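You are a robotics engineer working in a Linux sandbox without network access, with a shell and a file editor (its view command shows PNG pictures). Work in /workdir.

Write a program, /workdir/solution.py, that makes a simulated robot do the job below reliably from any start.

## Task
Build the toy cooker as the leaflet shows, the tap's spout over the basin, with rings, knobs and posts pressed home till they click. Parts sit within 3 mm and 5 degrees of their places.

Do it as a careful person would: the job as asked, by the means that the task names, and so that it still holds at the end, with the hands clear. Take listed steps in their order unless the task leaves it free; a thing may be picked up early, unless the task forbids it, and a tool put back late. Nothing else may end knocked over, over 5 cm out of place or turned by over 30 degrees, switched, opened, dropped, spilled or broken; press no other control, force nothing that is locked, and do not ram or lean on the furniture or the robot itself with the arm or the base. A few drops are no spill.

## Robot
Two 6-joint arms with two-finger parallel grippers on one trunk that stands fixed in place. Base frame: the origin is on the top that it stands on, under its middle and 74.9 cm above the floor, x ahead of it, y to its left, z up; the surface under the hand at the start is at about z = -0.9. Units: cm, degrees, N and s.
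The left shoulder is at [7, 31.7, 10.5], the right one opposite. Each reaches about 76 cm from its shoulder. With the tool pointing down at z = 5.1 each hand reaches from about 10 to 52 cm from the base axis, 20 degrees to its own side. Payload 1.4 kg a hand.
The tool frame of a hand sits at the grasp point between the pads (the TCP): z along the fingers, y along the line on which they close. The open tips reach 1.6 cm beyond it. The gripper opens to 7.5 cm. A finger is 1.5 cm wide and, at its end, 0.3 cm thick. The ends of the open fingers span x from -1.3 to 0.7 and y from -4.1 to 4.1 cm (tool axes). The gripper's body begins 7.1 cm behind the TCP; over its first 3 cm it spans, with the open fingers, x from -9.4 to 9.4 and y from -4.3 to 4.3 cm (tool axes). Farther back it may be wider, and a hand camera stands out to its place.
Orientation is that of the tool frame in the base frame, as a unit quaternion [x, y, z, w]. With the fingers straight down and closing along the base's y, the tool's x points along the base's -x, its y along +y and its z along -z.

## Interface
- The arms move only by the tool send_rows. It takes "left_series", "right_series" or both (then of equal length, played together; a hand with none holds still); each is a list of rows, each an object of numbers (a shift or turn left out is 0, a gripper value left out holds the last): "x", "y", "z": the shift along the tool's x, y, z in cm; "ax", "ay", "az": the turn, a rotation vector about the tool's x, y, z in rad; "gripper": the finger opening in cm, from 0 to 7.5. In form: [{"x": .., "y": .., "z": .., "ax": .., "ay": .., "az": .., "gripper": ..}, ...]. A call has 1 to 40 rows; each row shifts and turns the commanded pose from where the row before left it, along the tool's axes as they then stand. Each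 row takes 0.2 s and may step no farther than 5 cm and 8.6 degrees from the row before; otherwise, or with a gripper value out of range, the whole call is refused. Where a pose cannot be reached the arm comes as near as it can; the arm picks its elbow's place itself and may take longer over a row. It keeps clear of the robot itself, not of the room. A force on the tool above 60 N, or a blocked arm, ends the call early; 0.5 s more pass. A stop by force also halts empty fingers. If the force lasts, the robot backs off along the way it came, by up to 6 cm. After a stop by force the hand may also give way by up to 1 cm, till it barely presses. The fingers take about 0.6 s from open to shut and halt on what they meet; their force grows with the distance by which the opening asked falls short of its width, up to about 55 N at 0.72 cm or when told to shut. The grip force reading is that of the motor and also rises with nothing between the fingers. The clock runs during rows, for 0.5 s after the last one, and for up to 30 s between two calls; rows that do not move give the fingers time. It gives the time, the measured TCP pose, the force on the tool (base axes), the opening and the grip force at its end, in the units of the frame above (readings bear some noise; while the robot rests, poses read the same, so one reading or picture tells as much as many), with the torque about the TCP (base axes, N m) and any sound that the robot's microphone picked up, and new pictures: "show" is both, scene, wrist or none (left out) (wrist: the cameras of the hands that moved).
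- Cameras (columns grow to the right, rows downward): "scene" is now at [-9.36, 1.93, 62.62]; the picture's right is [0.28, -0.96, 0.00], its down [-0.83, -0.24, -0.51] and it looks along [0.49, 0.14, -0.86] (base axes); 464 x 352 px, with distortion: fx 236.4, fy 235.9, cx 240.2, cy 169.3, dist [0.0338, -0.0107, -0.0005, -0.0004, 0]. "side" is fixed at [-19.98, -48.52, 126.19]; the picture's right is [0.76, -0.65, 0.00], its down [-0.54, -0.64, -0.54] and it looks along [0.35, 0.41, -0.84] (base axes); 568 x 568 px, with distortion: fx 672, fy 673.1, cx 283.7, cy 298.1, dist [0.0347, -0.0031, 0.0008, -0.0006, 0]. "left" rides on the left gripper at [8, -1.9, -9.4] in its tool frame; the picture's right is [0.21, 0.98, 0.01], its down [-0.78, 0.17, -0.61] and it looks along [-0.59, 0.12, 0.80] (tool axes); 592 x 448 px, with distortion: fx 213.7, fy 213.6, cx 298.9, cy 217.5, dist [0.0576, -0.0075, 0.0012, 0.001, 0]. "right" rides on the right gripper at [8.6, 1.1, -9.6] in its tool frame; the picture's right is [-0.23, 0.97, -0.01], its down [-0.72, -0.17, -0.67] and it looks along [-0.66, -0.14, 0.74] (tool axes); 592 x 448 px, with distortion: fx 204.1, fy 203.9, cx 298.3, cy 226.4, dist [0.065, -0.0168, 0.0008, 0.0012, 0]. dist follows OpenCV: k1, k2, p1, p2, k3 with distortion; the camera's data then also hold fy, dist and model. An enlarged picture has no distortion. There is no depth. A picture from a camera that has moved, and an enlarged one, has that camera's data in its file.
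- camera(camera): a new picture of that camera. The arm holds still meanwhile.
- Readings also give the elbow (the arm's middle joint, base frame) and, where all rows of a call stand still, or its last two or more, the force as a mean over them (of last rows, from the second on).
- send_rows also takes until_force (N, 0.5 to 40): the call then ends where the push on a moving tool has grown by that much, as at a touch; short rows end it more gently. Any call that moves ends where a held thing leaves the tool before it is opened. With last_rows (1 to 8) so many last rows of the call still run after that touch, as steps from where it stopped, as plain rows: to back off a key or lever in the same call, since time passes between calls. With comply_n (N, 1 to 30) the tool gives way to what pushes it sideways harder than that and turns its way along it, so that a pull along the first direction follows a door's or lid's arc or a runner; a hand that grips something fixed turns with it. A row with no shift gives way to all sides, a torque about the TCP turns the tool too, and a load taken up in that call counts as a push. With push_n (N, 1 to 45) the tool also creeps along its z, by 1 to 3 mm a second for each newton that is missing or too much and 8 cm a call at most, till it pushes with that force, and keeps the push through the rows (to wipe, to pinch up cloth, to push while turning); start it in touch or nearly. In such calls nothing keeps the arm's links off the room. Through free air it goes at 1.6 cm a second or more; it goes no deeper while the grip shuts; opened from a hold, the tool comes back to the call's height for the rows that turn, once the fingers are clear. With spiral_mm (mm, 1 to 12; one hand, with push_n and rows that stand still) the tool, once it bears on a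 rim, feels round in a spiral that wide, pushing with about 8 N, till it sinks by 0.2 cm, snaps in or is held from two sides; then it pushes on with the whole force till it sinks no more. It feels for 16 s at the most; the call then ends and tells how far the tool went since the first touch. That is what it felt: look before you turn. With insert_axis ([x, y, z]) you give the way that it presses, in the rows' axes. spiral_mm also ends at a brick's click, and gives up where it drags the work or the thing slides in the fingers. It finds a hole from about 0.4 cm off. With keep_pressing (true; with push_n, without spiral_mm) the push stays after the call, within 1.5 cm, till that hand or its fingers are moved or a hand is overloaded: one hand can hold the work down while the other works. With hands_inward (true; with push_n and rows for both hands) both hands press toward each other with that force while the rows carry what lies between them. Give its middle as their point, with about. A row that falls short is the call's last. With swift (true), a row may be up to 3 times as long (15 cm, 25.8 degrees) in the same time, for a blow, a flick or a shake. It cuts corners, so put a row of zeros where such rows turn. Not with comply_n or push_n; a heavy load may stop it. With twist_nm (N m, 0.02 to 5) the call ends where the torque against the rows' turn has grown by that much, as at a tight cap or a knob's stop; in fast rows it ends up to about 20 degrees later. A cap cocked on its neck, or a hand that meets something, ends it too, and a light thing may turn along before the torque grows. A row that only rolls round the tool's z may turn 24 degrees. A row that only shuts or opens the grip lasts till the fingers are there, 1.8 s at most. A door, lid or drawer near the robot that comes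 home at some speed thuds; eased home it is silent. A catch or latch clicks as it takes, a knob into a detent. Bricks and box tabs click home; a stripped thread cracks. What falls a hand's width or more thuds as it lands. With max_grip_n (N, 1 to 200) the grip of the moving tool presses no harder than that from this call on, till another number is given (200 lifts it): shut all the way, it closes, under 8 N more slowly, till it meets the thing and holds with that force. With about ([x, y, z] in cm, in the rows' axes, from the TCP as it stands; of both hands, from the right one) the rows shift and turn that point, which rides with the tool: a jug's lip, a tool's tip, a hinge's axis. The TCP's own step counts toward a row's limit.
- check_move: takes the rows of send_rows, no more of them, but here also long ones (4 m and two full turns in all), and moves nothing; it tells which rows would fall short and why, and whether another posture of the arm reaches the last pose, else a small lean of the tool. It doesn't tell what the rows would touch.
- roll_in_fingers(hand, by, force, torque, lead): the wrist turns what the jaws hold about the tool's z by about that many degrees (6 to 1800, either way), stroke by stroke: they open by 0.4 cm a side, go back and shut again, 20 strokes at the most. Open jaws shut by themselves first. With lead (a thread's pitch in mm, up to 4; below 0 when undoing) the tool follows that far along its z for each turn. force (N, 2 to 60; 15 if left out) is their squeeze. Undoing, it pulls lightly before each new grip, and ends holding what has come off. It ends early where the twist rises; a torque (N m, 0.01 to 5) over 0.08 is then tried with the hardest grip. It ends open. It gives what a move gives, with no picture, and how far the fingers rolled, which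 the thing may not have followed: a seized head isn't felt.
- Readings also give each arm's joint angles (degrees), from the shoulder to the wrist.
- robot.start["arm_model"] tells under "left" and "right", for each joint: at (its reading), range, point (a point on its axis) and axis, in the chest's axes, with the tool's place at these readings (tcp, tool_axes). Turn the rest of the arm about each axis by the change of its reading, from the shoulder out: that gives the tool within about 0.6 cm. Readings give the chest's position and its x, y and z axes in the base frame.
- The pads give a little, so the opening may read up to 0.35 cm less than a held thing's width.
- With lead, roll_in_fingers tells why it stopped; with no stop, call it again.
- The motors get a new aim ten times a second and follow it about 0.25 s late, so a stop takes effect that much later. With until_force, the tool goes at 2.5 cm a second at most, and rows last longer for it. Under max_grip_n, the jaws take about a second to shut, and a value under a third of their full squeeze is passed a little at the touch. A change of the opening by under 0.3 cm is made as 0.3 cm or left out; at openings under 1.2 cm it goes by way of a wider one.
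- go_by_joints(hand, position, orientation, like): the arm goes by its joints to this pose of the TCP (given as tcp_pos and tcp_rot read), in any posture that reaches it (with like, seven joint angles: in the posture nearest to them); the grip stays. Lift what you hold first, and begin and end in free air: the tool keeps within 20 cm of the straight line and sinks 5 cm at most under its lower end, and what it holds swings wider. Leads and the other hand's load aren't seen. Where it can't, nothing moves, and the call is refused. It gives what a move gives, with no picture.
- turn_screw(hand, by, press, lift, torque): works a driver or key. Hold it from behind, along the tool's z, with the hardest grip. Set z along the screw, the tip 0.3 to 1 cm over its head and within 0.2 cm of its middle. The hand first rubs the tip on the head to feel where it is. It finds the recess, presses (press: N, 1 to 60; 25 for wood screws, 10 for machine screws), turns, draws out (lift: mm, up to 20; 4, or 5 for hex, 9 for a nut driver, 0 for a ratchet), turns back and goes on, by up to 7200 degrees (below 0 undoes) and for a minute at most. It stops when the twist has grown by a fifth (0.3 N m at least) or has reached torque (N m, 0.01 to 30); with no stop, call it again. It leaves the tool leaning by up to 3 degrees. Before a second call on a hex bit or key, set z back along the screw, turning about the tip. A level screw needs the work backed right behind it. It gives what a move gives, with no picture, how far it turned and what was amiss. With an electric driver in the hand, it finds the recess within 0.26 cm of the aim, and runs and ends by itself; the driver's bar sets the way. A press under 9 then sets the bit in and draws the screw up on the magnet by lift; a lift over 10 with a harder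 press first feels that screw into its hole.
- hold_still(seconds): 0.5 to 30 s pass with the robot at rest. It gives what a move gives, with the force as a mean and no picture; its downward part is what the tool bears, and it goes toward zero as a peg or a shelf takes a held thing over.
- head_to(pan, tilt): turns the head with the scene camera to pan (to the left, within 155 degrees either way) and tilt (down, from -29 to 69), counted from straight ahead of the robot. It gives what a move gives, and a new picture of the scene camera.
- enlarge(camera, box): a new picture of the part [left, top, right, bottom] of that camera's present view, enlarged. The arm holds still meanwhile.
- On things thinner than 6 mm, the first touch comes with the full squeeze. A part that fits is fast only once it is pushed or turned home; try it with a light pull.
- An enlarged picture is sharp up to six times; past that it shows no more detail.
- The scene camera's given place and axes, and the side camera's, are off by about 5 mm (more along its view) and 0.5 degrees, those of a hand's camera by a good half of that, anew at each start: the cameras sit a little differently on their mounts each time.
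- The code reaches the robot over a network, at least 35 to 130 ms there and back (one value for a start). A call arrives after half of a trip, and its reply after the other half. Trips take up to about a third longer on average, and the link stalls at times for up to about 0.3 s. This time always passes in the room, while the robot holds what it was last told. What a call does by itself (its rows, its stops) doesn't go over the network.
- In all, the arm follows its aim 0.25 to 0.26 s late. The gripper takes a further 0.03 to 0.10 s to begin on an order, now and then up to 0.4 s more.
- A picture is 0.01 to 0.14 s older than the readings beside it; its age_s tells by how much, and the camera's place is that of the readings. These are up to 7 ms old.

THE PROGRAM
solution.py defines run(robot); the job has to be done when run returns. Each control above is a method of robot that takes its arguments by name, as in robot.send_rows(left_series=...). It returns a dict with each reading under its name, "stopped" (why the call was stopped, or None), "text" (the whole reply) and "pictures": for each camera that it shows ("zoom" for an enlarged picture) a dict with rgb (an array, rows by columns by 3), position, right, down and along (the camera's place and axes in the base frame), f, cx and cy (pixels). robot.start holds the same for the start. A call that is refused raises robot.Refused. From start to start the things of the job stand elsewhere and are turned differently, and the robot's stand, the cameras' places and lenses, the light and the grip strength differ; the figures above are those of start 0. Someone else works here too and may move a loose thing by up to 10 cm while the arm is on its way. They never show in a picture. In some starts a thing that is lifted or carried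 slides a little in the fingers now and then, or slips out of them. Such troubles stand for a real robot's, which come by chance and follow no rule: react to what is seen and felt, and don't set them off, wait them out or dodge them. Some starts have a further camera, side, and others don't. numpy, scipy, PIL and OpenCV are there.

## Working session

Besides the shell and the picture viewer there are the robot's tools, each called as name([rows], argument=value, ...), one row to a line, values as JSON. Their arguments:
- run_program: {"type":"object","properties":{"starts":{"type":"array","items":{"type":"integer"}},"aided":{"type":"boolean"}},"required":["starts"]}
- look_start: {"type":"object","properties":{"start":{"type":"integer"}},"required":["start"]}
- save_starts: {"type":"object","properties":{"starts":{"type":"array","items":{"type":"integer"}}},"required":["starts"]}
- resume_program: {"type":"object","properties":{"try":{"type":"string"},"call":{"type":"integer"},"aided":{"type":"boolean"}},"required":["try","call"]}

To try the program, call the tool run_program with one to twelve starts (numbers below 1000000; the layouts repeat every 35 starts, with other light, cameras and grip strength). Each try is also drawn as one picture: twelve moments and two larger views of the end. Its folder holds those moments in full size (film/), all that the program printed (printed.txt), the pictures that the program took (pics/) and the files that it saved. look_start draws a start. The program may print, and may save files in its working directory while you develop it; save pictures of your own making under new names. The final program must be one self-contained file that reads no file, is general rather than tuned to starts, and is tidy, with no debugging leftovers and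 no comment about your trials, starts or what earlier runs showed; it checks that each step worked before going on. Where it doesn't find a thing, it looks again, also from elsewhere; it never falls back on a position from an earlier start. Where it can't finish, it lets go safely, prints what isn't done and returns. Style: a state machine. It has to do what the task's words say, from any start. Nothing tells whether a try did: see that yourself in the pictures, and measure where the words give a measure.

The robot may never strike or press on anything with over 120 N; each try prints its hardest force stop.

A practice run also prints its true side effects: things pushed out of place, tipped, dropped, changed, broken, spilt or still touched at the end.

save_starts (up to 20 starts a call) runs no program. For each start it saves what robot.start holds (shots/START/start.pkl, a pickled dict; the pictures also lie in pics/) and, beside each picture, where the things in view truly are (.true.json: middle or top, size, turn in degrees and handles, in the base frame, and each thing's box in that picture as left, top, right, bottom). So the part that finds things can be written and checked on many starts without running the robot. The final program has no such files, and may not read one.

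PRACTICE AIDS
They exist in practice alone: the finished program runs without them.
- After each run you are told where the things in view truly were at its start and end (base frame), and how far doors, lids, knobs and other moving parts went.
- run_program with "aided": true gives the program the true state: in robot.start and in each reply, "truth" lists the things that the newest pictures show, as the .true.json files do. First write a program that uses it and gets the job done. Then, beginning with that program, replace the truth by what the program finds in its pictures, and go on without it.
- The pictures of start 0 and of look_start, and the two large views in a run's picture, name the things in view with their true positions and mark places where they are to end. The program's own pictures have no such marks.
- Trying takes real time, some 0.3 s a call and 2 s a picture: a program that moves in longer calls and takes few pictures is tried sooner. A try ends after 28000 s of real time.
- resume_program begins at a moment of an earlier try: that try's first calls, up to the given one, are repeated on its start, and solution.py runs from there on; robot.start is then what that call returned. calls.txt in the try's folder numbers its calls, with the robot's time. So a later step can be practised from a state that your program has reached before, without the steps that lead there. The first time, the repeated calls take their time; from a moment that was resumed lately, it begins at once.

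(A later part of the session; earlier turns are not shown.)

View /workdir/v/a.png

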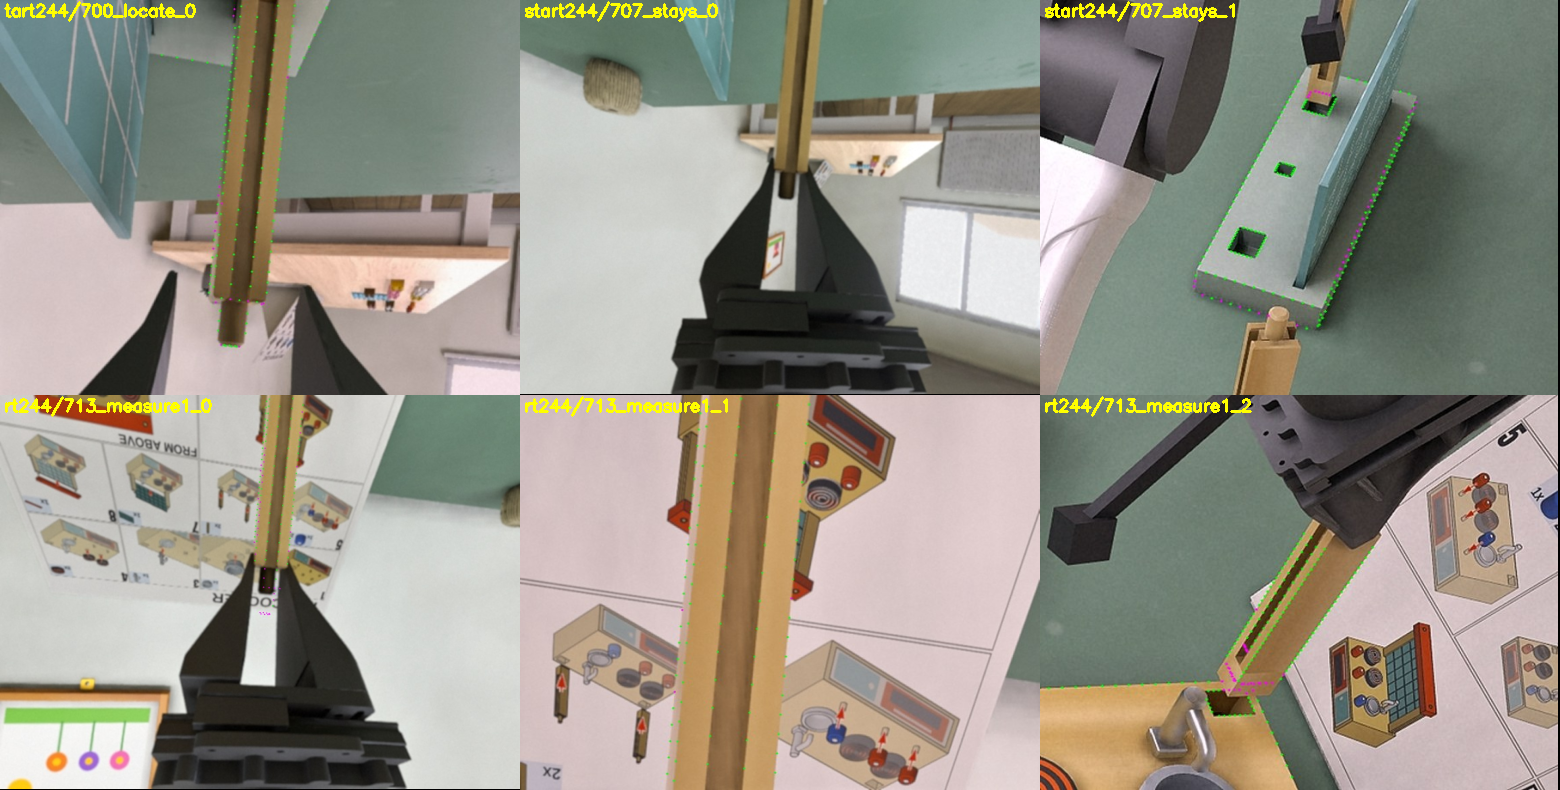

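```bash
cd /workdir && cat src/c_vision.py
```

```text
# ---------------------------------------------------------------- pictures

class Lens:
    def __init__(self, data):
        self.focal = np.array([data["f"], data.get("fy", data["f"])])
        self.centre = np.array([data["cx"], data["cy"]]) - 0.5
        self.warp = np.array(data.get("dist", np.zeros(5)), float)
        self.size = np.array(data["rgb"].shape[1::-1])

    def project(self, points):
        """The pixels of points that are given in the camera's frame."""
        u = points[..., :2] / np.maximum(points[..., 2:], 0.3)
        if self.warp.any():
            k1, k2, p1, p2 = self.warp[:4]
            r2 = np.minimum(u[..., :1] ** 2 + u[..., 1:] ** 2, 3.5)
            u = u * (1 + r2 * (k1 + r2 * k2) + 2 * np.clip(u @ [[p2], [p1]], -0.01, 0.01)) + r2 * (p2, p1)
        return u * self.focal + self.centre

    def holds(self, pixels, border=3):
        return ((pixels > border) & (pixels < self.size - 1 - border)).all(-1)


def given_pose(data):
    u, _, v = np.linalg.svd(np.array([data["right"], data["down"], data["along"]]).T)
    pose = shift(*data["position"])
    pose[:3, :3] = u @ v
    return pose


def hidden(points, eye, solids, slack=0.04):
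    """Which points lie behind one of the convex solids."""
    out = np.zeros(len(points), bool)
    for planes in solids:
        height = points @ planes[:, :3].T + planes[:, 3] + slack
        climb = (eye - points) @ planes[:, :3].T + 1e-9
        share = -height / climb
        out |= np.where(climb < 0, share, 0).max(1).clip(0) < np.where(climb > 0, share, 1).min(1).clip(None, 1)
    return out


def behind_balls(points, centres, radii):
    """Which points, seen from the origin, lie behind one of the balls."""
    along = (unit(points) @ centres.T).clip(0, length(points)[:, None])
    return (length(unit(points)[:, None] * along[..., None] - centres) < radii).any(1)


def lookup(image, pixels):
    """The values at the nearest pixels; zero beyond the border."""
    columns, rows = np.moveaxis((pixels + 1.5).clip(0, np.add(image.shape[:-3:-1], -1)).astype(int), -1, 0)
    return image[..., rows, columns]


class Picture(Lens):
    """One picture; pose is that of its camera as far as it is known, and the robot's bulk is in the camera's frame."""

    def __init__(self, data, pose, hulls, balls):
        super().__init__(data)
        self.rgb, self.pose, self.hulls, self.balls = data["rgb"], pose, hulls, balls
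        self.given = given_pose(data)
        self.solids = [ConvexHull(hull).equations for hull in hulls]
        self.maps, self.cast = {}, np.zeros(3)

    def tones(self):
        """For each pixel, on a scale of logarithms: red against green, blue against green, and the brightness."""
        red, green, blue = np.log(cv2.GaussianBlur(self.rgb, (0, 0), 0.7) + np.float32(10)).transpose(2, 0, 1)
        return np.dstack([red - green, blue - green, (red + green + blue) / 3]) - np.float32(self.cast)

    def pixels(self, points):
        return self.project(carry(inverse(self.pose), points))

    def behind_robot(self, points):
        """Which points, given in the camera's frame, the robot hides."""
        return behind_balls(points, self.balls[:, :3], self.balls[:, 3]) | hidden(points, np.zeros(3), self.solids)

    def covered(self, things, grow=0.0):
        """Which pixels show the robot or one of the things."""
        out, view = np.zeros(self.size[::-1], np.uint8), inverse(self.pose)
        shapes = self.hulls + [carry(view @ thing.pose, middle + (half + grow) * CUBE)
                               for thing in things for middle, half in thing.kind.boxes]
        for centre, radius in zip(self.balls[:, :3], self.balls[:, 3]):
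            shapes.append(centre + halo(centre) * (radius + grow))
        for corners in shapes:
            if corners[:, 2].min() > 1:
                cv2.fillConvexPoly(out, cv2.convexHull(np.round(self.project(corners)).astype(np.int32)), 1)
        return out > 0

    def strange(self, things):
        """Which pixels show neither the table, nor the robot, nor one of the things, with a blank border for lookup."""
        mask = (self.colour("table")[1:-1, 1:-1] < 0.2) & ~self.covered(things, 0.9)
        return np.pad(cv2.morphologyEx(mask.astype(np.uint8), cv2.MORPH_OPEN, np.ones((5, 5))), 1)

    def colour(self, name):
        """How much each pixel has that colour, from 0 to 1, with a blank border for lookup."""
        if "table" not in self.maps:
            a, b, v = self.tones().transpose(2, 0, 1)
            greens = ((a < -0.07) & (b < -0.04) & (b > -0.5) & (v > 3.8))[::3, ::3]
            usual = [np.median(np.append(m[::3, ::3][greens], [typical] * 200))
                     for m, typical in ((a, -0.22), (b, -0.22), (v, 4.7))]
            da, db, dv = a - usual[0], b - usual[1], v - usual[2]
            table = ramp(np.hypot(da, db / 1.4), 0.12, 0.07) * ramp(dv, -0.85, -0.6) * ramp(dv, 0.5, 0.35)
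            pale = ramp(a, 0.24, 0.14) * ramp(b, -0.36, -0.26) * ramp(b, 0.16, 0.08)
            self.maps.update({key: np.pad(value.astype(np.float32), 1) for key, value in dict(
                table=table, red=ramp(a, 0.38, 0.62), blue=ramp(b - a, 0.25, 0.45) * ramp(b, 0.04, 0.16),
                wood=ramp(a, -0.03, 0.04) * ramp(a, 0.6, 0.45) * ramp(a - b, 0.12, 0.3),
                striped=np.maximum(ramp(a, 0.12, 0.4), 0.8 * ramp(dv, -0.5, -0.8)),
                grey=pale * ramp(da, 0.04, 0.12) * ramp(dv, -0.6, -0.3),
                metal=pale * np.maximum(ramp(da, 0.03, 0.12), ramp(abs(dv), 0.3, 0.6)),
                teal=ramp(a, -0.03, -0.1) * ramp(db - da, 0.04, 0.09) * ramp(dv, -0.25, -0.05)).items()})
        return self.maps[name]

    def edges(self, level):
        """The strength of edges across eight directions in the picture halved that many times."""
        if level not in self.maps:
            image = self.rgb.astype(np.float32)
            for _ in range(level):
                image = cv2.pyrDown(image)
            image = cv2.GaussianBlur(image, (0, 0), 1.1)
            dx, dy = (cv2.Sobel(image, cv2.CV_32F, *d) / (image.mean(2, keepdims=True) + 40) for d in ((1, 0), (0, 1)))
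            xx, xy, yy = ((p * q).sum(2) for p, q in ((dx, dx), (dx, dy), (dy, dy)))
            across = np.array([np.sqrt(abs(np.cos(a) ** 2 * xx + np.sin(2 * a) * xy + np.sin(a) ** 2 * yy))
                               for a in np.arange(8) * np.pi / 8], np.float32)
            sharp = np.maximum(across - np.roll(across, 4, 0), 0)
            self.maps[level] = np.pad(sharp / (sharp + 0.3), ((0, 0), (1, 1), (1, 1)))
        return self.maps[level]

    def seek(self, pixels, normals, reach):
        """How far the next edge lies along each normal, and how clear and square to it that is, from 0 to 1."""
        if "light" not in self.maps:
            self.maps["light"] = cv2.GaussianBlur((self.rgb / np.float32(255)) ** 2.2, (0, 0), 0.7)
        steps = np.arange(-int(reach.max()) - 2, int(reach.max()) + 3)
        lines = [(pixels + aside * normals[:, ::-1] * (1, -1))[:, None] + steps[:, None] * normals[:, None]
                 for aside in (-2, 0, 2)]
        lines = np.array([cv2.remap(self.maps["light"], line.astype(np.float32), None, cv2.INTER_CUBIC,
                                    borderMode=cv2.BORDER_REPLICATE) for line in lines]).clip(0)
        rises = lines[:, :, 2:] - lines[:, :, :-2]
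        slope, shade = length(rises.mean(0)), lines.mean(0) ** 0.45
        before, at, after = slope[:, :-2], slope[:, 1:-1], slope[:, 2:]
        skew = length(lines[0] - lines[2])[:, 2:-2] / (2 * at + 1e-6)
        contrast = length(shade[:, 3:-1] - shade[:, 1:-3]) / (shade[:, 2:-2].mean(2) + 0.16)
        contrast = np.minimum(contrast, 0.25) * ramp(skew, 0.65, 0.25)
        near = np.exp(-(steps[2:-2] / reach[:, None]) ** 2) * (abs(steps[2:-2]) <= reach[:, None])
        merit = np.where((at >= before) & (at > after), contrast * near, 0)
        best = np.arange(len(pixels)), merit.argmax(1)
        fine = (before - after)[best] / np.minimum(2 * (before - 2 * at + after)[best], -1e-9)
        return steps[2:-2][best[1]] + fine.clip(-0.5, 0.5), ramp(contrast[best], 0.025, 0.11) * (merit[best] > 0)


def halo(toward, count=12):
    """Unit vectors all round a line of sight."""
    first = unit(np.cross(toward, (0.13, 0.99, 0.01)))[..., None, :]
    angles = np.arange(count)[:, None] * 2 * np.pi / count
    return np.cos(angles) * first + np.sin(angles) * np.cross(unit(toward)[..., None, :], first)


def colour_match(picture, kind, seen, colours=None):
    """How well the colours on and round a part suit it at the poses seen[...] in the camera's frame."""
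    colours, middle = picture.colour(kind.colour) if colours is None else colours, carry(seen, kind.middle[None])
    inside = lookup(colours, picture.project(carry(seen, kind.skin))).mean(-1)
    around = carry(seen, kind.skirt) if kind.large else middle + 1.1 * kind.radius * halo(middle[..., 0, :])
    return inside - lookup(colours, picture.project(around)).sum(-1) / max(around.shape[-2], 1)


# ---------------------------------------------------------------- fitting outlines to pictures

class Play:
    """How things or cameras may be off together: the spreads of shifts along, and turns about, a frame's axes."""

    def __init__(self, members, frame, shifts, degrees):
        self.members, self.frame = members, frame
        self.spreads = np.r_[np.broadcast_to(shifts, 3), np.broadcast_to(degrees, 3) * DEG]


class Fit:
    """Moves things and cameras within their plays till the things' outlines lie on the edges in the pictures."""

    def __init__(self, pictures, things, plays, others=()):
        self.pictures, self.things, self.plays = pictures, things, plays
        self.others = things + [thing for thing in others if thing not in things]
        self.start = {member: member.pose for member in pictures + things + sum((p.members for p in plays), [])}
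        self.free = np.concatenate([play.spreads for play in plays]) > 0
        self.values = np.zeros(len(self.free))          # in units of the spreads
        self.knowledge, self.matches, self.ends = None, {}, {}

    def pose_of(self, member, values):
        pose = self.start[member]
        for i, play in list(enumerate(self.plays))[::-1]:
            if member in play.members:
                pose = play.frame @ twist(values[..., 6 * i:6 * i + 6] * play.spreads) @ inverse(play.frame) @ pose
        return np.broadcast_to(pose, values.shape[:-1] + (4, 4))

    def seen(self, picture, thing, values):
        return inverse(self.pose_of(picture, values)) @ self.pose_of(thing, values)

    def adopt(self, values):
        self.values = values
        for member in self.start:
            member.pose = np.array(self.pose_of(member, values))

    def undo(self):
        """Puts everything back, and gives the values that it had been fitted to."""
        values = self.values
        self.adopt(0 * values)
        return values

    def sights(self, things, most):
        """For each picture and thing: the outline's points in view, their normals, and which run across the thing."""
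        for picture, thing in itertools.product(self.pictures, things):
            seen = inverse(picture.pose) @ thing.pose
            points, directions = thing.kind.outline(inverse(seen)[:3, 3])
            there = carry(seen, points)
            pixels = picture.project(there)
            along = picture.project(carry(seen, points + 0.01 * directions)) - pixels
            keep = np.flatnonzero(picture.holds(pixels) & (there[:, 2] > 2)
                                  & (length(along) * there[:, 2] > 0.002 * picture.focal[0]))
            keep = keep[~picture.behind_robot(there[keep])]
            for other in self.others:
                view = inverse(other.pose) @ picture.pose
                if length(other.middle - thing.middle) < other.kind.radius + thing.kind.radius + 15:
                    keep = keep[~hidden(carry(view, there[keep]), view[:3, 3], other.kind.solids)]
            keep = keep[::len(keep) // most + 1]
            if len(keep) > 3:
                across = abs(directions[keep, thing.kind.lengthwise]) < 0.7
                yield picture, thing, points[keep], unit(along[keep, ::-1] * (1, -1)), across

    def search(self, things, rounds=8, count=400):
        """Tries poses of things at random, ever closer round the best ones; cameras go by the fit's first thing."""
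        leaders = things + self.pictures * (self.things[0] in things)
        moved = np.repeat([play.members[0] in leaders for play in self.plays], 6)
        spread, mean = np.diag(1.0 * (self.free & moved)), self.values
        for i in range(rounds):
            self.adopt(mean)
            trials = mean + RANDOM.normal(size=(count * (2 if i == 0 else 1), len(mean))) @ spread
            scores = -(trials ** 2).sum(1) / 2
            sights = list(self.sights(things, 130))
            for picture, thing, points, normals, _ in sights:
                seen = self.seen(picture, thing, trials)
                pixels = picture.project(carry(seen, points))
                scatter = np.median(length(pixels[:40] - pixels[:40].mean(0)))
                across = np.ptp(np.median(pixels[:40], 0), axis=0).max()
                level = int(np.clip(np.log2(min(scatter / 2.5, across / 14) + 1e-3), 0, 3))
                edges = picture.edges(level)
                ways = np.round(np.arctan2(normals[:, 1], normals[:, 0]) * 8 / np.pi).astype(int) % 8
                columns, rows = (pixels / 2 ** level + 1.5).clip(0, np.add(edges.shape[:0:-1], -1)).astype(int).T
                match = edges[ways[:, None], rows, columns].mean(0)
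                match += 0.5 * colour_match(picture, thing.kind, seen)
                scores += 90 * match * min(len(points) / 40, 1) / len(sights) ** 0.5
            best = trials[np.argsort(-scores)[:count // 16]]
            weights = np.linspace(1, 0.1, len(best))
            mean = weights @ best / weights.sum()
            variances, axes = np.linalg.eigh(0.85 * np.cov(best.T) + 0.15 * spread.T @ spread)
            spread = (axes * np.sqrt(variances.clip(0))).T
        self.adopt(mean)
        return self

    def polish(self, reach=0.25, rounds=6):
        """Draws each outline to the edges that lie within reach (cm) of it."""
        nudges = np.vstack([0 * self.values, 1e-3 * np.eye(len(self.values))])
        for i in range(rounds):
            if i % 3 == 0:
                sights = list(self.sights(self.things, 400))
            rows, misses, weights, owners = [np.zeros((0, len(self.values)))], [[]], [[]], []
            for picture, thing, points, normals, _ in sights:
                there = carry(self.seen(picture, thing, self.values + nudges), points)
                pixels, per_cm = picture.project(there), picture.focal[0] / there[0, :, 2]
                offsets, clear = picture.seek(pixels[0], normals, np.clip(reach * 0.7 ** i * per_cm, 2, 14))
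                noise = np.hypot(0.6, 0.025 * per_cm)
                rows.append(((pixels[1:] - pixels[0]) * normals).sum(-1).T * 1e3 / noise[:, None])
                misses.append(offsets / noise)
                weights.append(clear)
                owners += [thing] * len(points)
            rows, misses, weights = np.vstack(rows), np.concatenate(misses), np.concatenate(weights)
            step = 0 * self.values
            for slack in np.array([3, 2, 1.3, 1]) * max(2 * 0.7 ** i, 0.8):
                trust = weights / (1 + ((misses - rows @ step) / slack) ** 2) ** 2
                self.knowledge = 0.4 * rows.T @ (trust[:, None] * rows)
                pull = 0.4 * rows.T @ (trust * misses) - self.values
                step = np.linalg.solve(self.knowledge + np.eye(len(step)), pull)
            self.adopt(self.values + step)
        met = weights * np.exp(-(misses - rows @ step) ** 2 / 2)
        across = np.concatenate([np.zeros(0, bool)] + [sight[-1] for sight in sights])
        for thing in self.things:
            own = np.array([owner is thing for owner in owners], bool)
            self.matches[thing], self.ends[thing] = met[own], met[own & across]
        return self

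    def quality(self, thing):
        """The share of a thing's outline in view that lies on edges; small where little shows or its ends are off."""
        share = self.matches[thing].sum() / (len(self.matches[thing]) + 8)
        ends = (self.ends[thing].sum() + 3 * share) / (len(self.ends[thing]) + 3)
        return min(share, 2 * ends) / thing.kind.contrast

    def shows(self, thing):
        """Whether enough of a thing is in view to tell anything about it."""
        return len(self.matches[thing]) >= 30

    def colour(self, thing):
        return max(colour_match(picture, thing.kind, inverse(picture.pose) @ thing.pose) for picture in self.pictures)

    def merit(self, thing):
        """The quality, but less for a post whose ends do not show and a tap amid its own colour or at another thing."""
        if (thing.kind.name, thing.place) == ("post", "table"):
            return self.quality(thing) * (0.6 + 0.4 * ramp(len(self.ends[thing]), 15, 25))
        if thing.kind.name != "tap" or thing.place == "socket":
            return self.quality(thing)
        picture = self.pictures[0]
        rings = np.sqrt(np.linspace(0.01, 2, 40))[:, None, None] * halo(picture.pose[:3, 3] - thing.middle, 70)
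        pixels = picture.pixels(thing.middle + thing.kind.radius * rings.reshape(-1, 3))
        pale = lookup(picture.colour("grey") * np.pad(~picture.covered(self.others[1:], 0.5), 1), pixels)
        own = pale @ lookup(np.pad(picture.covered([thing], 0.1), 1), pixels) / (pale.sum() + 1)
        apart = all(box_distance(carry(inverse(other.pose) @ thing.pose, thing.kind.skin), other.kind.boxes).min() > 0.3
                    for other in self.others[1:])
        return self.quality(thing) * (0.7 * ramp(own, 0.25, 0.6) + 0.3 * ramp(own, 0.78, 0.95)) * (0.65, 1)[apart]
```

```bash
cd /workdir && cat pa.py ed.py py; cat dev.py
```

```text
"""pa.py: helpers to get pictures + job state at a call of a run"""
from rp import *
class Run:
    def __init__(s,d):
        s.d=os.path.abspath(d if d.startswith('/') else '/workdir/runs/'+d); s.L=readlog(s.d)
        if 'restore' not in G: load()
        s.casts={}
        s.snaps=sorted(glob.glob(s.d+'/st/*.pkl'),key=lambda f:(os.path.basename(f)[:4],os.path.getmtime(f))); s.base=int(os.path.basename(s.snaps[0])[:4])
    def job(s,call):
        f=[x for x in s.snaps if int(os.path.basename(x)[:4])<=call][-1]; job=G['restore'](f,None)
        for i in range(int(os.path.basename(f)[:4])+1,call+1):
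            n,k,r=s.L[i-s.base]
            for a in job.room.arms:
                if a.side+'_series' in k: a.read(r)
            if n=='head_to': job.head.given=given_pose(r['pictures']['scene'])
        for cam in job.room.arms+[job.head]:
            if not hasattr(cam,'casts'): cam.casts=s.casts.setdefault(cam.name,[])
        return job
    def pic(s,call,job=None):
        job=job or s.job(call); n,k,r=s.L[call-s.base]; name=k.get('camera','scene')
        cam=job.head if name=='scene' else [a for a in job.room.arms if a.side==name][0]
        return cam.develop(list(withrgb(r)['pictures'].values())[0])
    def truth(s,call):
        for i in range(call-s.base,-1,-1):
            if s.L[i][2].get('truth'): return s.L[i][2]['truth']
def sub(f,*pairs):
    import glob
    p=glob.glob('/workdir/src/'+f+'*')[0] if len(f)==1 else f; s=open(p).read()
    for a,b in zip(pairs[::2],pairs[1::2]):
        assert s.count(a)==1,(f,a,s.count(a)); s=s.replace(a,b)
    open(p,'w').write(s)
def redef(f,name,text):
    """replace a def/class (by its header start, incl. indentation) with text"""
    import glob,re
    p=glob.glob('/workdir/src/'+f+'*')[0]; L=open(p).read().split('\n')
    i=[k for k,l in enumerate(L) if l.startswith(name)]; assert len(i)==1,(name,i); i=i[0]
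    ind=len(name)-len(name.lstrip()); j=i+1
    while j<len(L) and (not L[j].strip() or len(L[j])-len(L[j].lstrip())>ind): j+=1
    while not L[j-1].strip(): j-=1
    new=text.strip('\n').split('\n') if text.strip() else []
    if not new:
        while j<len(L) and not L[j].strip() and not L[i-1].strip(): i-=1
    open(p,'w').write('\n'.join(L[:i]+new+L[j:]))
#!/bin/bash
# run a python snippet from stdin with /workdir on the path
cd /workdir; PYTHONPATH=/workdir:$PYTHONPATH python3 - "$@"


# ================================================================ DEV ONLY
import pickle, time, os, sys, traceback
np.set_printoptions(precision=2,suppress=True,linewidth=200)
_LOG=[]; _T0=[0]
def note(*a):
    with open('notes.txt','a') as f: print('[%d %.0f]'%(len(_LOG)-1+_BASE[0],time.process_time()-_T0[0]),*a,file=f)
class Recorder:
    def __init__(s,robot):
        s._r=robot; s.start=robot.start; s.Refused=robot.Refused; _T0[0]=time.process_time(); s._add('start',{},robot.start)
    def _add(s,n,k,r):
        for c,p in r.get('pictures',{}).items(): p['call']=len(_LOG)+_BASE[0]
        e=(n,k,{a:({c:{x:y for x,y in p.items() if x!='rgb'} for c,p in b.items()} if a=='pictures' else b) for a,b in r.items()})
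        _LOG.append(e)
        with open('log.pkl','ab') as f: pickle.dump(e,f)
    def __getattr__(s,n):
        def f(**k):
            try: r=getattr(s._r,n)(**k)
            except s.Refused as e: note('REFUSED',n,str(e)[:300]); raise
            s._add(n,k,r)
            if r.get('stopped'): note('STOPPED',r['stopped'])
            if r.get('heard'): note('HEARD',r['heard'])
            return r
        return f
def true_things():
    out=[]
    for n,k,r in _LOG[::-1]:
        if r.get('truth'): return r['truth']
    return out
def overlay(fit,name,things=None):
    os.makedirs('ov',exist_ok=True)
    for j,p in enumerate(fit.pictures):
        im=p.rgb[:,:,::-1].copy(); k=2 if p.warp.any() else 1.3; im=cv2.resize(im,None,fx=k,fy=k,interpolation=cv2.INTER_CUBIC)
        for pic,t,pts,nr,_ac in fit.sights(things or fit.things,400):
            if pic is p:
                u=p.pixels(carry(t.pose,pts)); d,c=p.seek(u,nr,np.full(len(u),3.0))
                for a,dd,cc in zip(u,d,c): cv2.circle(im,tuple(np.round(((a+.5)*k-.5)*16).astype(int)),14,(0,255,0) if cc>.4 and abs(dd)<1.2 else (255,0,255),-1,cv2.LINE_AA,4)
        cv2.imwrite('ov/%s_%d.jpg'%(name,j),im,[1,88])
_pinit=Picture.__init__
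def _pi(s,data,*a): _pinit(s,data,*a); s.call=data.get('call',-1)
Picture.__init__=_pi
def guarded(f):
    def g(robot):
        try: f(robot)
        except Exception: note(traceback.format_exc()); print('CRASH')
    return g
def change(fit,t):
    a=fit.start[t]@shift(*t.kind.middle); b=t.pose@shift(*t.kind.middle)
    return np.r_[(b-a)[:3,3],untwist(b@inverse(a))[3:]/DEG]
class _P(pickle.Pickler):
    def persistent_id(s,o):
        if isinstance(o,type) and globals().get(o.__name__) is o and o.__module__==Thing.__module__: return ('cls',o.__name__)
        t=type(o).__name__
        if t=='Recorder': return ('robot',)
        if t=='Kind': return ('kind',o.name,float(o.scale))
        if t=='State': return ('state',o.name)
        if t in('Picture','Fit'): return ('none',)
def snapshot(job):
    os.makedirs('st',exist_ok=True); note('==',job.state.name)
    with open('st/%04d_%s.pkl'%(len(_LOG)-1+_BASE[0],job.state.name),'wb') as f:
        c=job.room.clutter; job.room.clutter=None; _P(f).dump(job); job.room.clutter=c
    if globals().get('STOP') and STOP(job): raise SystemExit
def restore(f,robot):
    cache={}
    class U(pickle.Unpickler):
        def persistent_load(s,p):
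            if p[0]=='cls': return globals()[p[1]]
            if p[0]=='robot': return robot
            if p[0]=='state': return State[p[1]]
            if p[0]=='kind':
                if p[1]=='leaflet': return make_leaflet(p[2])
                if p[2] not in cache: cache[p[2]]=make_kinds(p[2])
                return cache[p[2]][p[1]]
    job=U(open(f,'rb')).load(); job.room.set_clutter(job.room.heights); return job
_BASE=[0]
def run(robot):
    robot=Recorder(robot)
    try:
        if globals().get('RESUME'):
            _BASE[0]=int(os.path.basename(RESUME)[:4]); job=restore(RESUME,robot)
            if globals().get('PATCH'): PATCH(job)
        else: job=Job(robot)
        globals()['JOB']=job; job.run()
    except SystemExit: pass
    except Exception: note(traceback.format_exc()); print('CRASH')
```

```bash
cd /workdir && sed -n '/\[221 121\] CHOSE/,/\[244 /p' runs/037_start244/notes.txt | cut -c1-200; for r in runs/037_*; do echo $r; awk '/CHOSE/{c=$0} /width/{ if (c ~ /CHOSE tap/) print "   " c " | " $3,$4,$5,$6,$7,$8,$9}' $r/notes.txt; done
```

```text
[221 121] CHOSE tap 22.7 left 80 table tilt 105
[221 121] == TAKE
[224 122] locate tap q 0.73 c 0.73 [-0.02 -0.17 -0.15  0.   -0.    2.36] ['0.73']
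[228 122] locate tap q 0.75 c 0.52 [-0.11  0.07  0.17  0.   -0.   -0.12] ['0.88']
[232 122] at grasp [ 0.04 -0.08  0.16  0.08  0.06 -0.04]
[233 122] width 0.0 1.84 [ 0.11 -0.11  0.17  0.12  0.15 -0.09]
[233 122] TROUBLE the fingers did not get hold of the tap
[233 122] == RECOVER
[239 122] == SURVEY
[244 122] confirm ring 0.76
runs/037_start233
   [185 125] CHOSE tap 8.1 left 3 socket tilt 71 | width 3.91 4.09 [ 0.58 0.28 0.17
   [246 129] CHOSE tap 0.3 left 183 home tilt 12 | width 1.2 1.23 [-0.16 -0.04 -0.01 -0.13
runs/037_start234
   [200 142] CHOSE tap 14.8 right 1 table tilt 108 | width 4.0 4.15 [-0.34 0.1 0.25 -0.02
   [229 146] CHOSE tap 8.5 right 4 socket tilt 66 | width 3.98 4.15 [ 0.16 -0.14 0.08
   [284 150] CHOSE tap 0.3 right 182 home tilt 0 | width 1.22 1.25 [ 0.08 -0.01 0.1
runs/037_start235
   [175 51] CHOSE tap 13.9 right 47 table tilt 78 | width 4.17 4.29 [-0.07 0.06 0.11 -0.11
   [205 56] CHOSE tap 7.7 right 53 socket tilt 45 | width 4.13 4.29 [ 0.01 0.07 0.32
   [264 60] CHOSE tap 1.6 right 209 home tilt 12 | width 1.26 1.29 [ 0.06 -0.02 0.01
runs/037_start236
   [166 95] CHOSE tap 14.4 right 49 table tilt 65 | width 4.26 4.39 [ 0.01 0. 0.24
   [199 99] CHOSE tap 7.9 right 52 socket tilt 48 | width 4.26 4.39 [ 0.17 -0.02 0.26
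   [255 103] CHOSE tap 1.8 right 226 home tilt 0 | width 4.26 4.39 [-0.04 -0.04 0.09 0.22
runs/037_start237
   [163 48] CHOSE tap 9.7 left 7 socket tilt 58 | width 4.1 4.27 [-0.04 0. 0.11 -0.24
   [198 57] CHOSE tap 16.2 left 1 table tilt 108 | width 4.1 4.27 [ 0.07 -0.04 0.31
   [231 65] CHOSE tap 16.7 left 8 table tilt 123 | width 4.1 4.27 [ 0.01 0.04 0.2
   [262 69] CHOSE tap 12.7 right 3 socket tilt 71 | width 4.06 4.27 [ 0.27 -0.24 0.12
   [346 74] CHOSE tap 2.9 left 199 home tilt 0 | width 1.25 1.28 [ 0.08 0.01 -0.14
runs/037_start238
   [196 89] CHOSE tap 12.4 left 1 table tilt 108 | width 4.58 4.75 [-0.25 0.02 0.23 0.05
   [226 91] CHOSE tap 6.1 right 7 home tilt 58 | width 4.58 4.75 [ 0.18 -0.02 0.16
runs/037_start239
   [274 276] CHOSE tap 14.4 left 49 table tilt 65 | width 4.25 4.39 [ 0.19 -0.01 0.14
   [302 280] CHOSE tap 8.2 left 53 socket tilt 45 | width 4.25 4.39 [-0.03 0.05 0.3 -0.46
   [358 283] CHOSE tap 0.3 right 183 home tilt 12 | width 1.33 1.32 [ 0.05 -0.02 0.11
runs/037_start240
   [200 336] CHOSE tap 9.1 left 213 socket tilt 60 | width 1.42 1.42 [-0.6 0.31 0.5 -0.27
   [254 340] CHOSE tap 0.2 left 182 home tilt 0 | width 1.39 1.42 [-0.06 0.04 0.03 -0.11
runs/037_start241
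   [160 81] CHOSE tap 10.2 left 51 socket tilt 52 | width 4.04 4.21 [-0.03 -0.18 0.21 0.04
   [220 86] CHOSE tap 0.6 left 200 home tilt 12 | width 1.24 1.26 [ 0.07 -0.01 0.05
runs/037_start242
   [193 97] CHOSE tap 12.9 right 1 table tilt 108 | width 4.12 4.27 [ 0.01 0.11 0.14
   [222 98] CHOSE tap 6.5 right 2 socket tilt 78 | width 4.08 4.27 [-0.03 0.1 0.09 0.15
   [276 102] CHOSE tap 0.3 right 200 home tilt 12 | width 1.24 1.28 [-0.01 -0.02 0.12 0.22
runs/037_start243
   [254 368] CHOSE tap 16.7 left 8 table tilt 123 | width 4.41 4.59 [ 0. 0.03 0.26
   [284 371] CHOSE tap 10.3 right 2 socket tilt 78 | width 4.47 4.59 [-0.04 0.14 0.2 -0.05
   [341 375] CHOSE tap 4.2 left 200 socket tilt 12 | width 1.36 1.38 [-0.01 0.02 0.04 -0.05
   [401 380] CHOSE tap 0.9 right 184 home tilt 24 | width 1.36 1.38 [-0.12 -0.01 0.06 -0.01
runs/037_start244
   [221 121] CHOSE tap 22.7 left 80 table tilt 105 | width 0.0 1.84 [ 0.11 -0.11 0.17
   [253 130] CHOSE tap 14.3 left 53 socket tilt 45 | width 4.3 4.49 [-0.15 0.06 0.28 -0.12
   [300 135] CHOSE tap 3.0 left 220 home tilt 16 | width 4.32 4.49 [-0.09 0.03 0.06 -0.33
```

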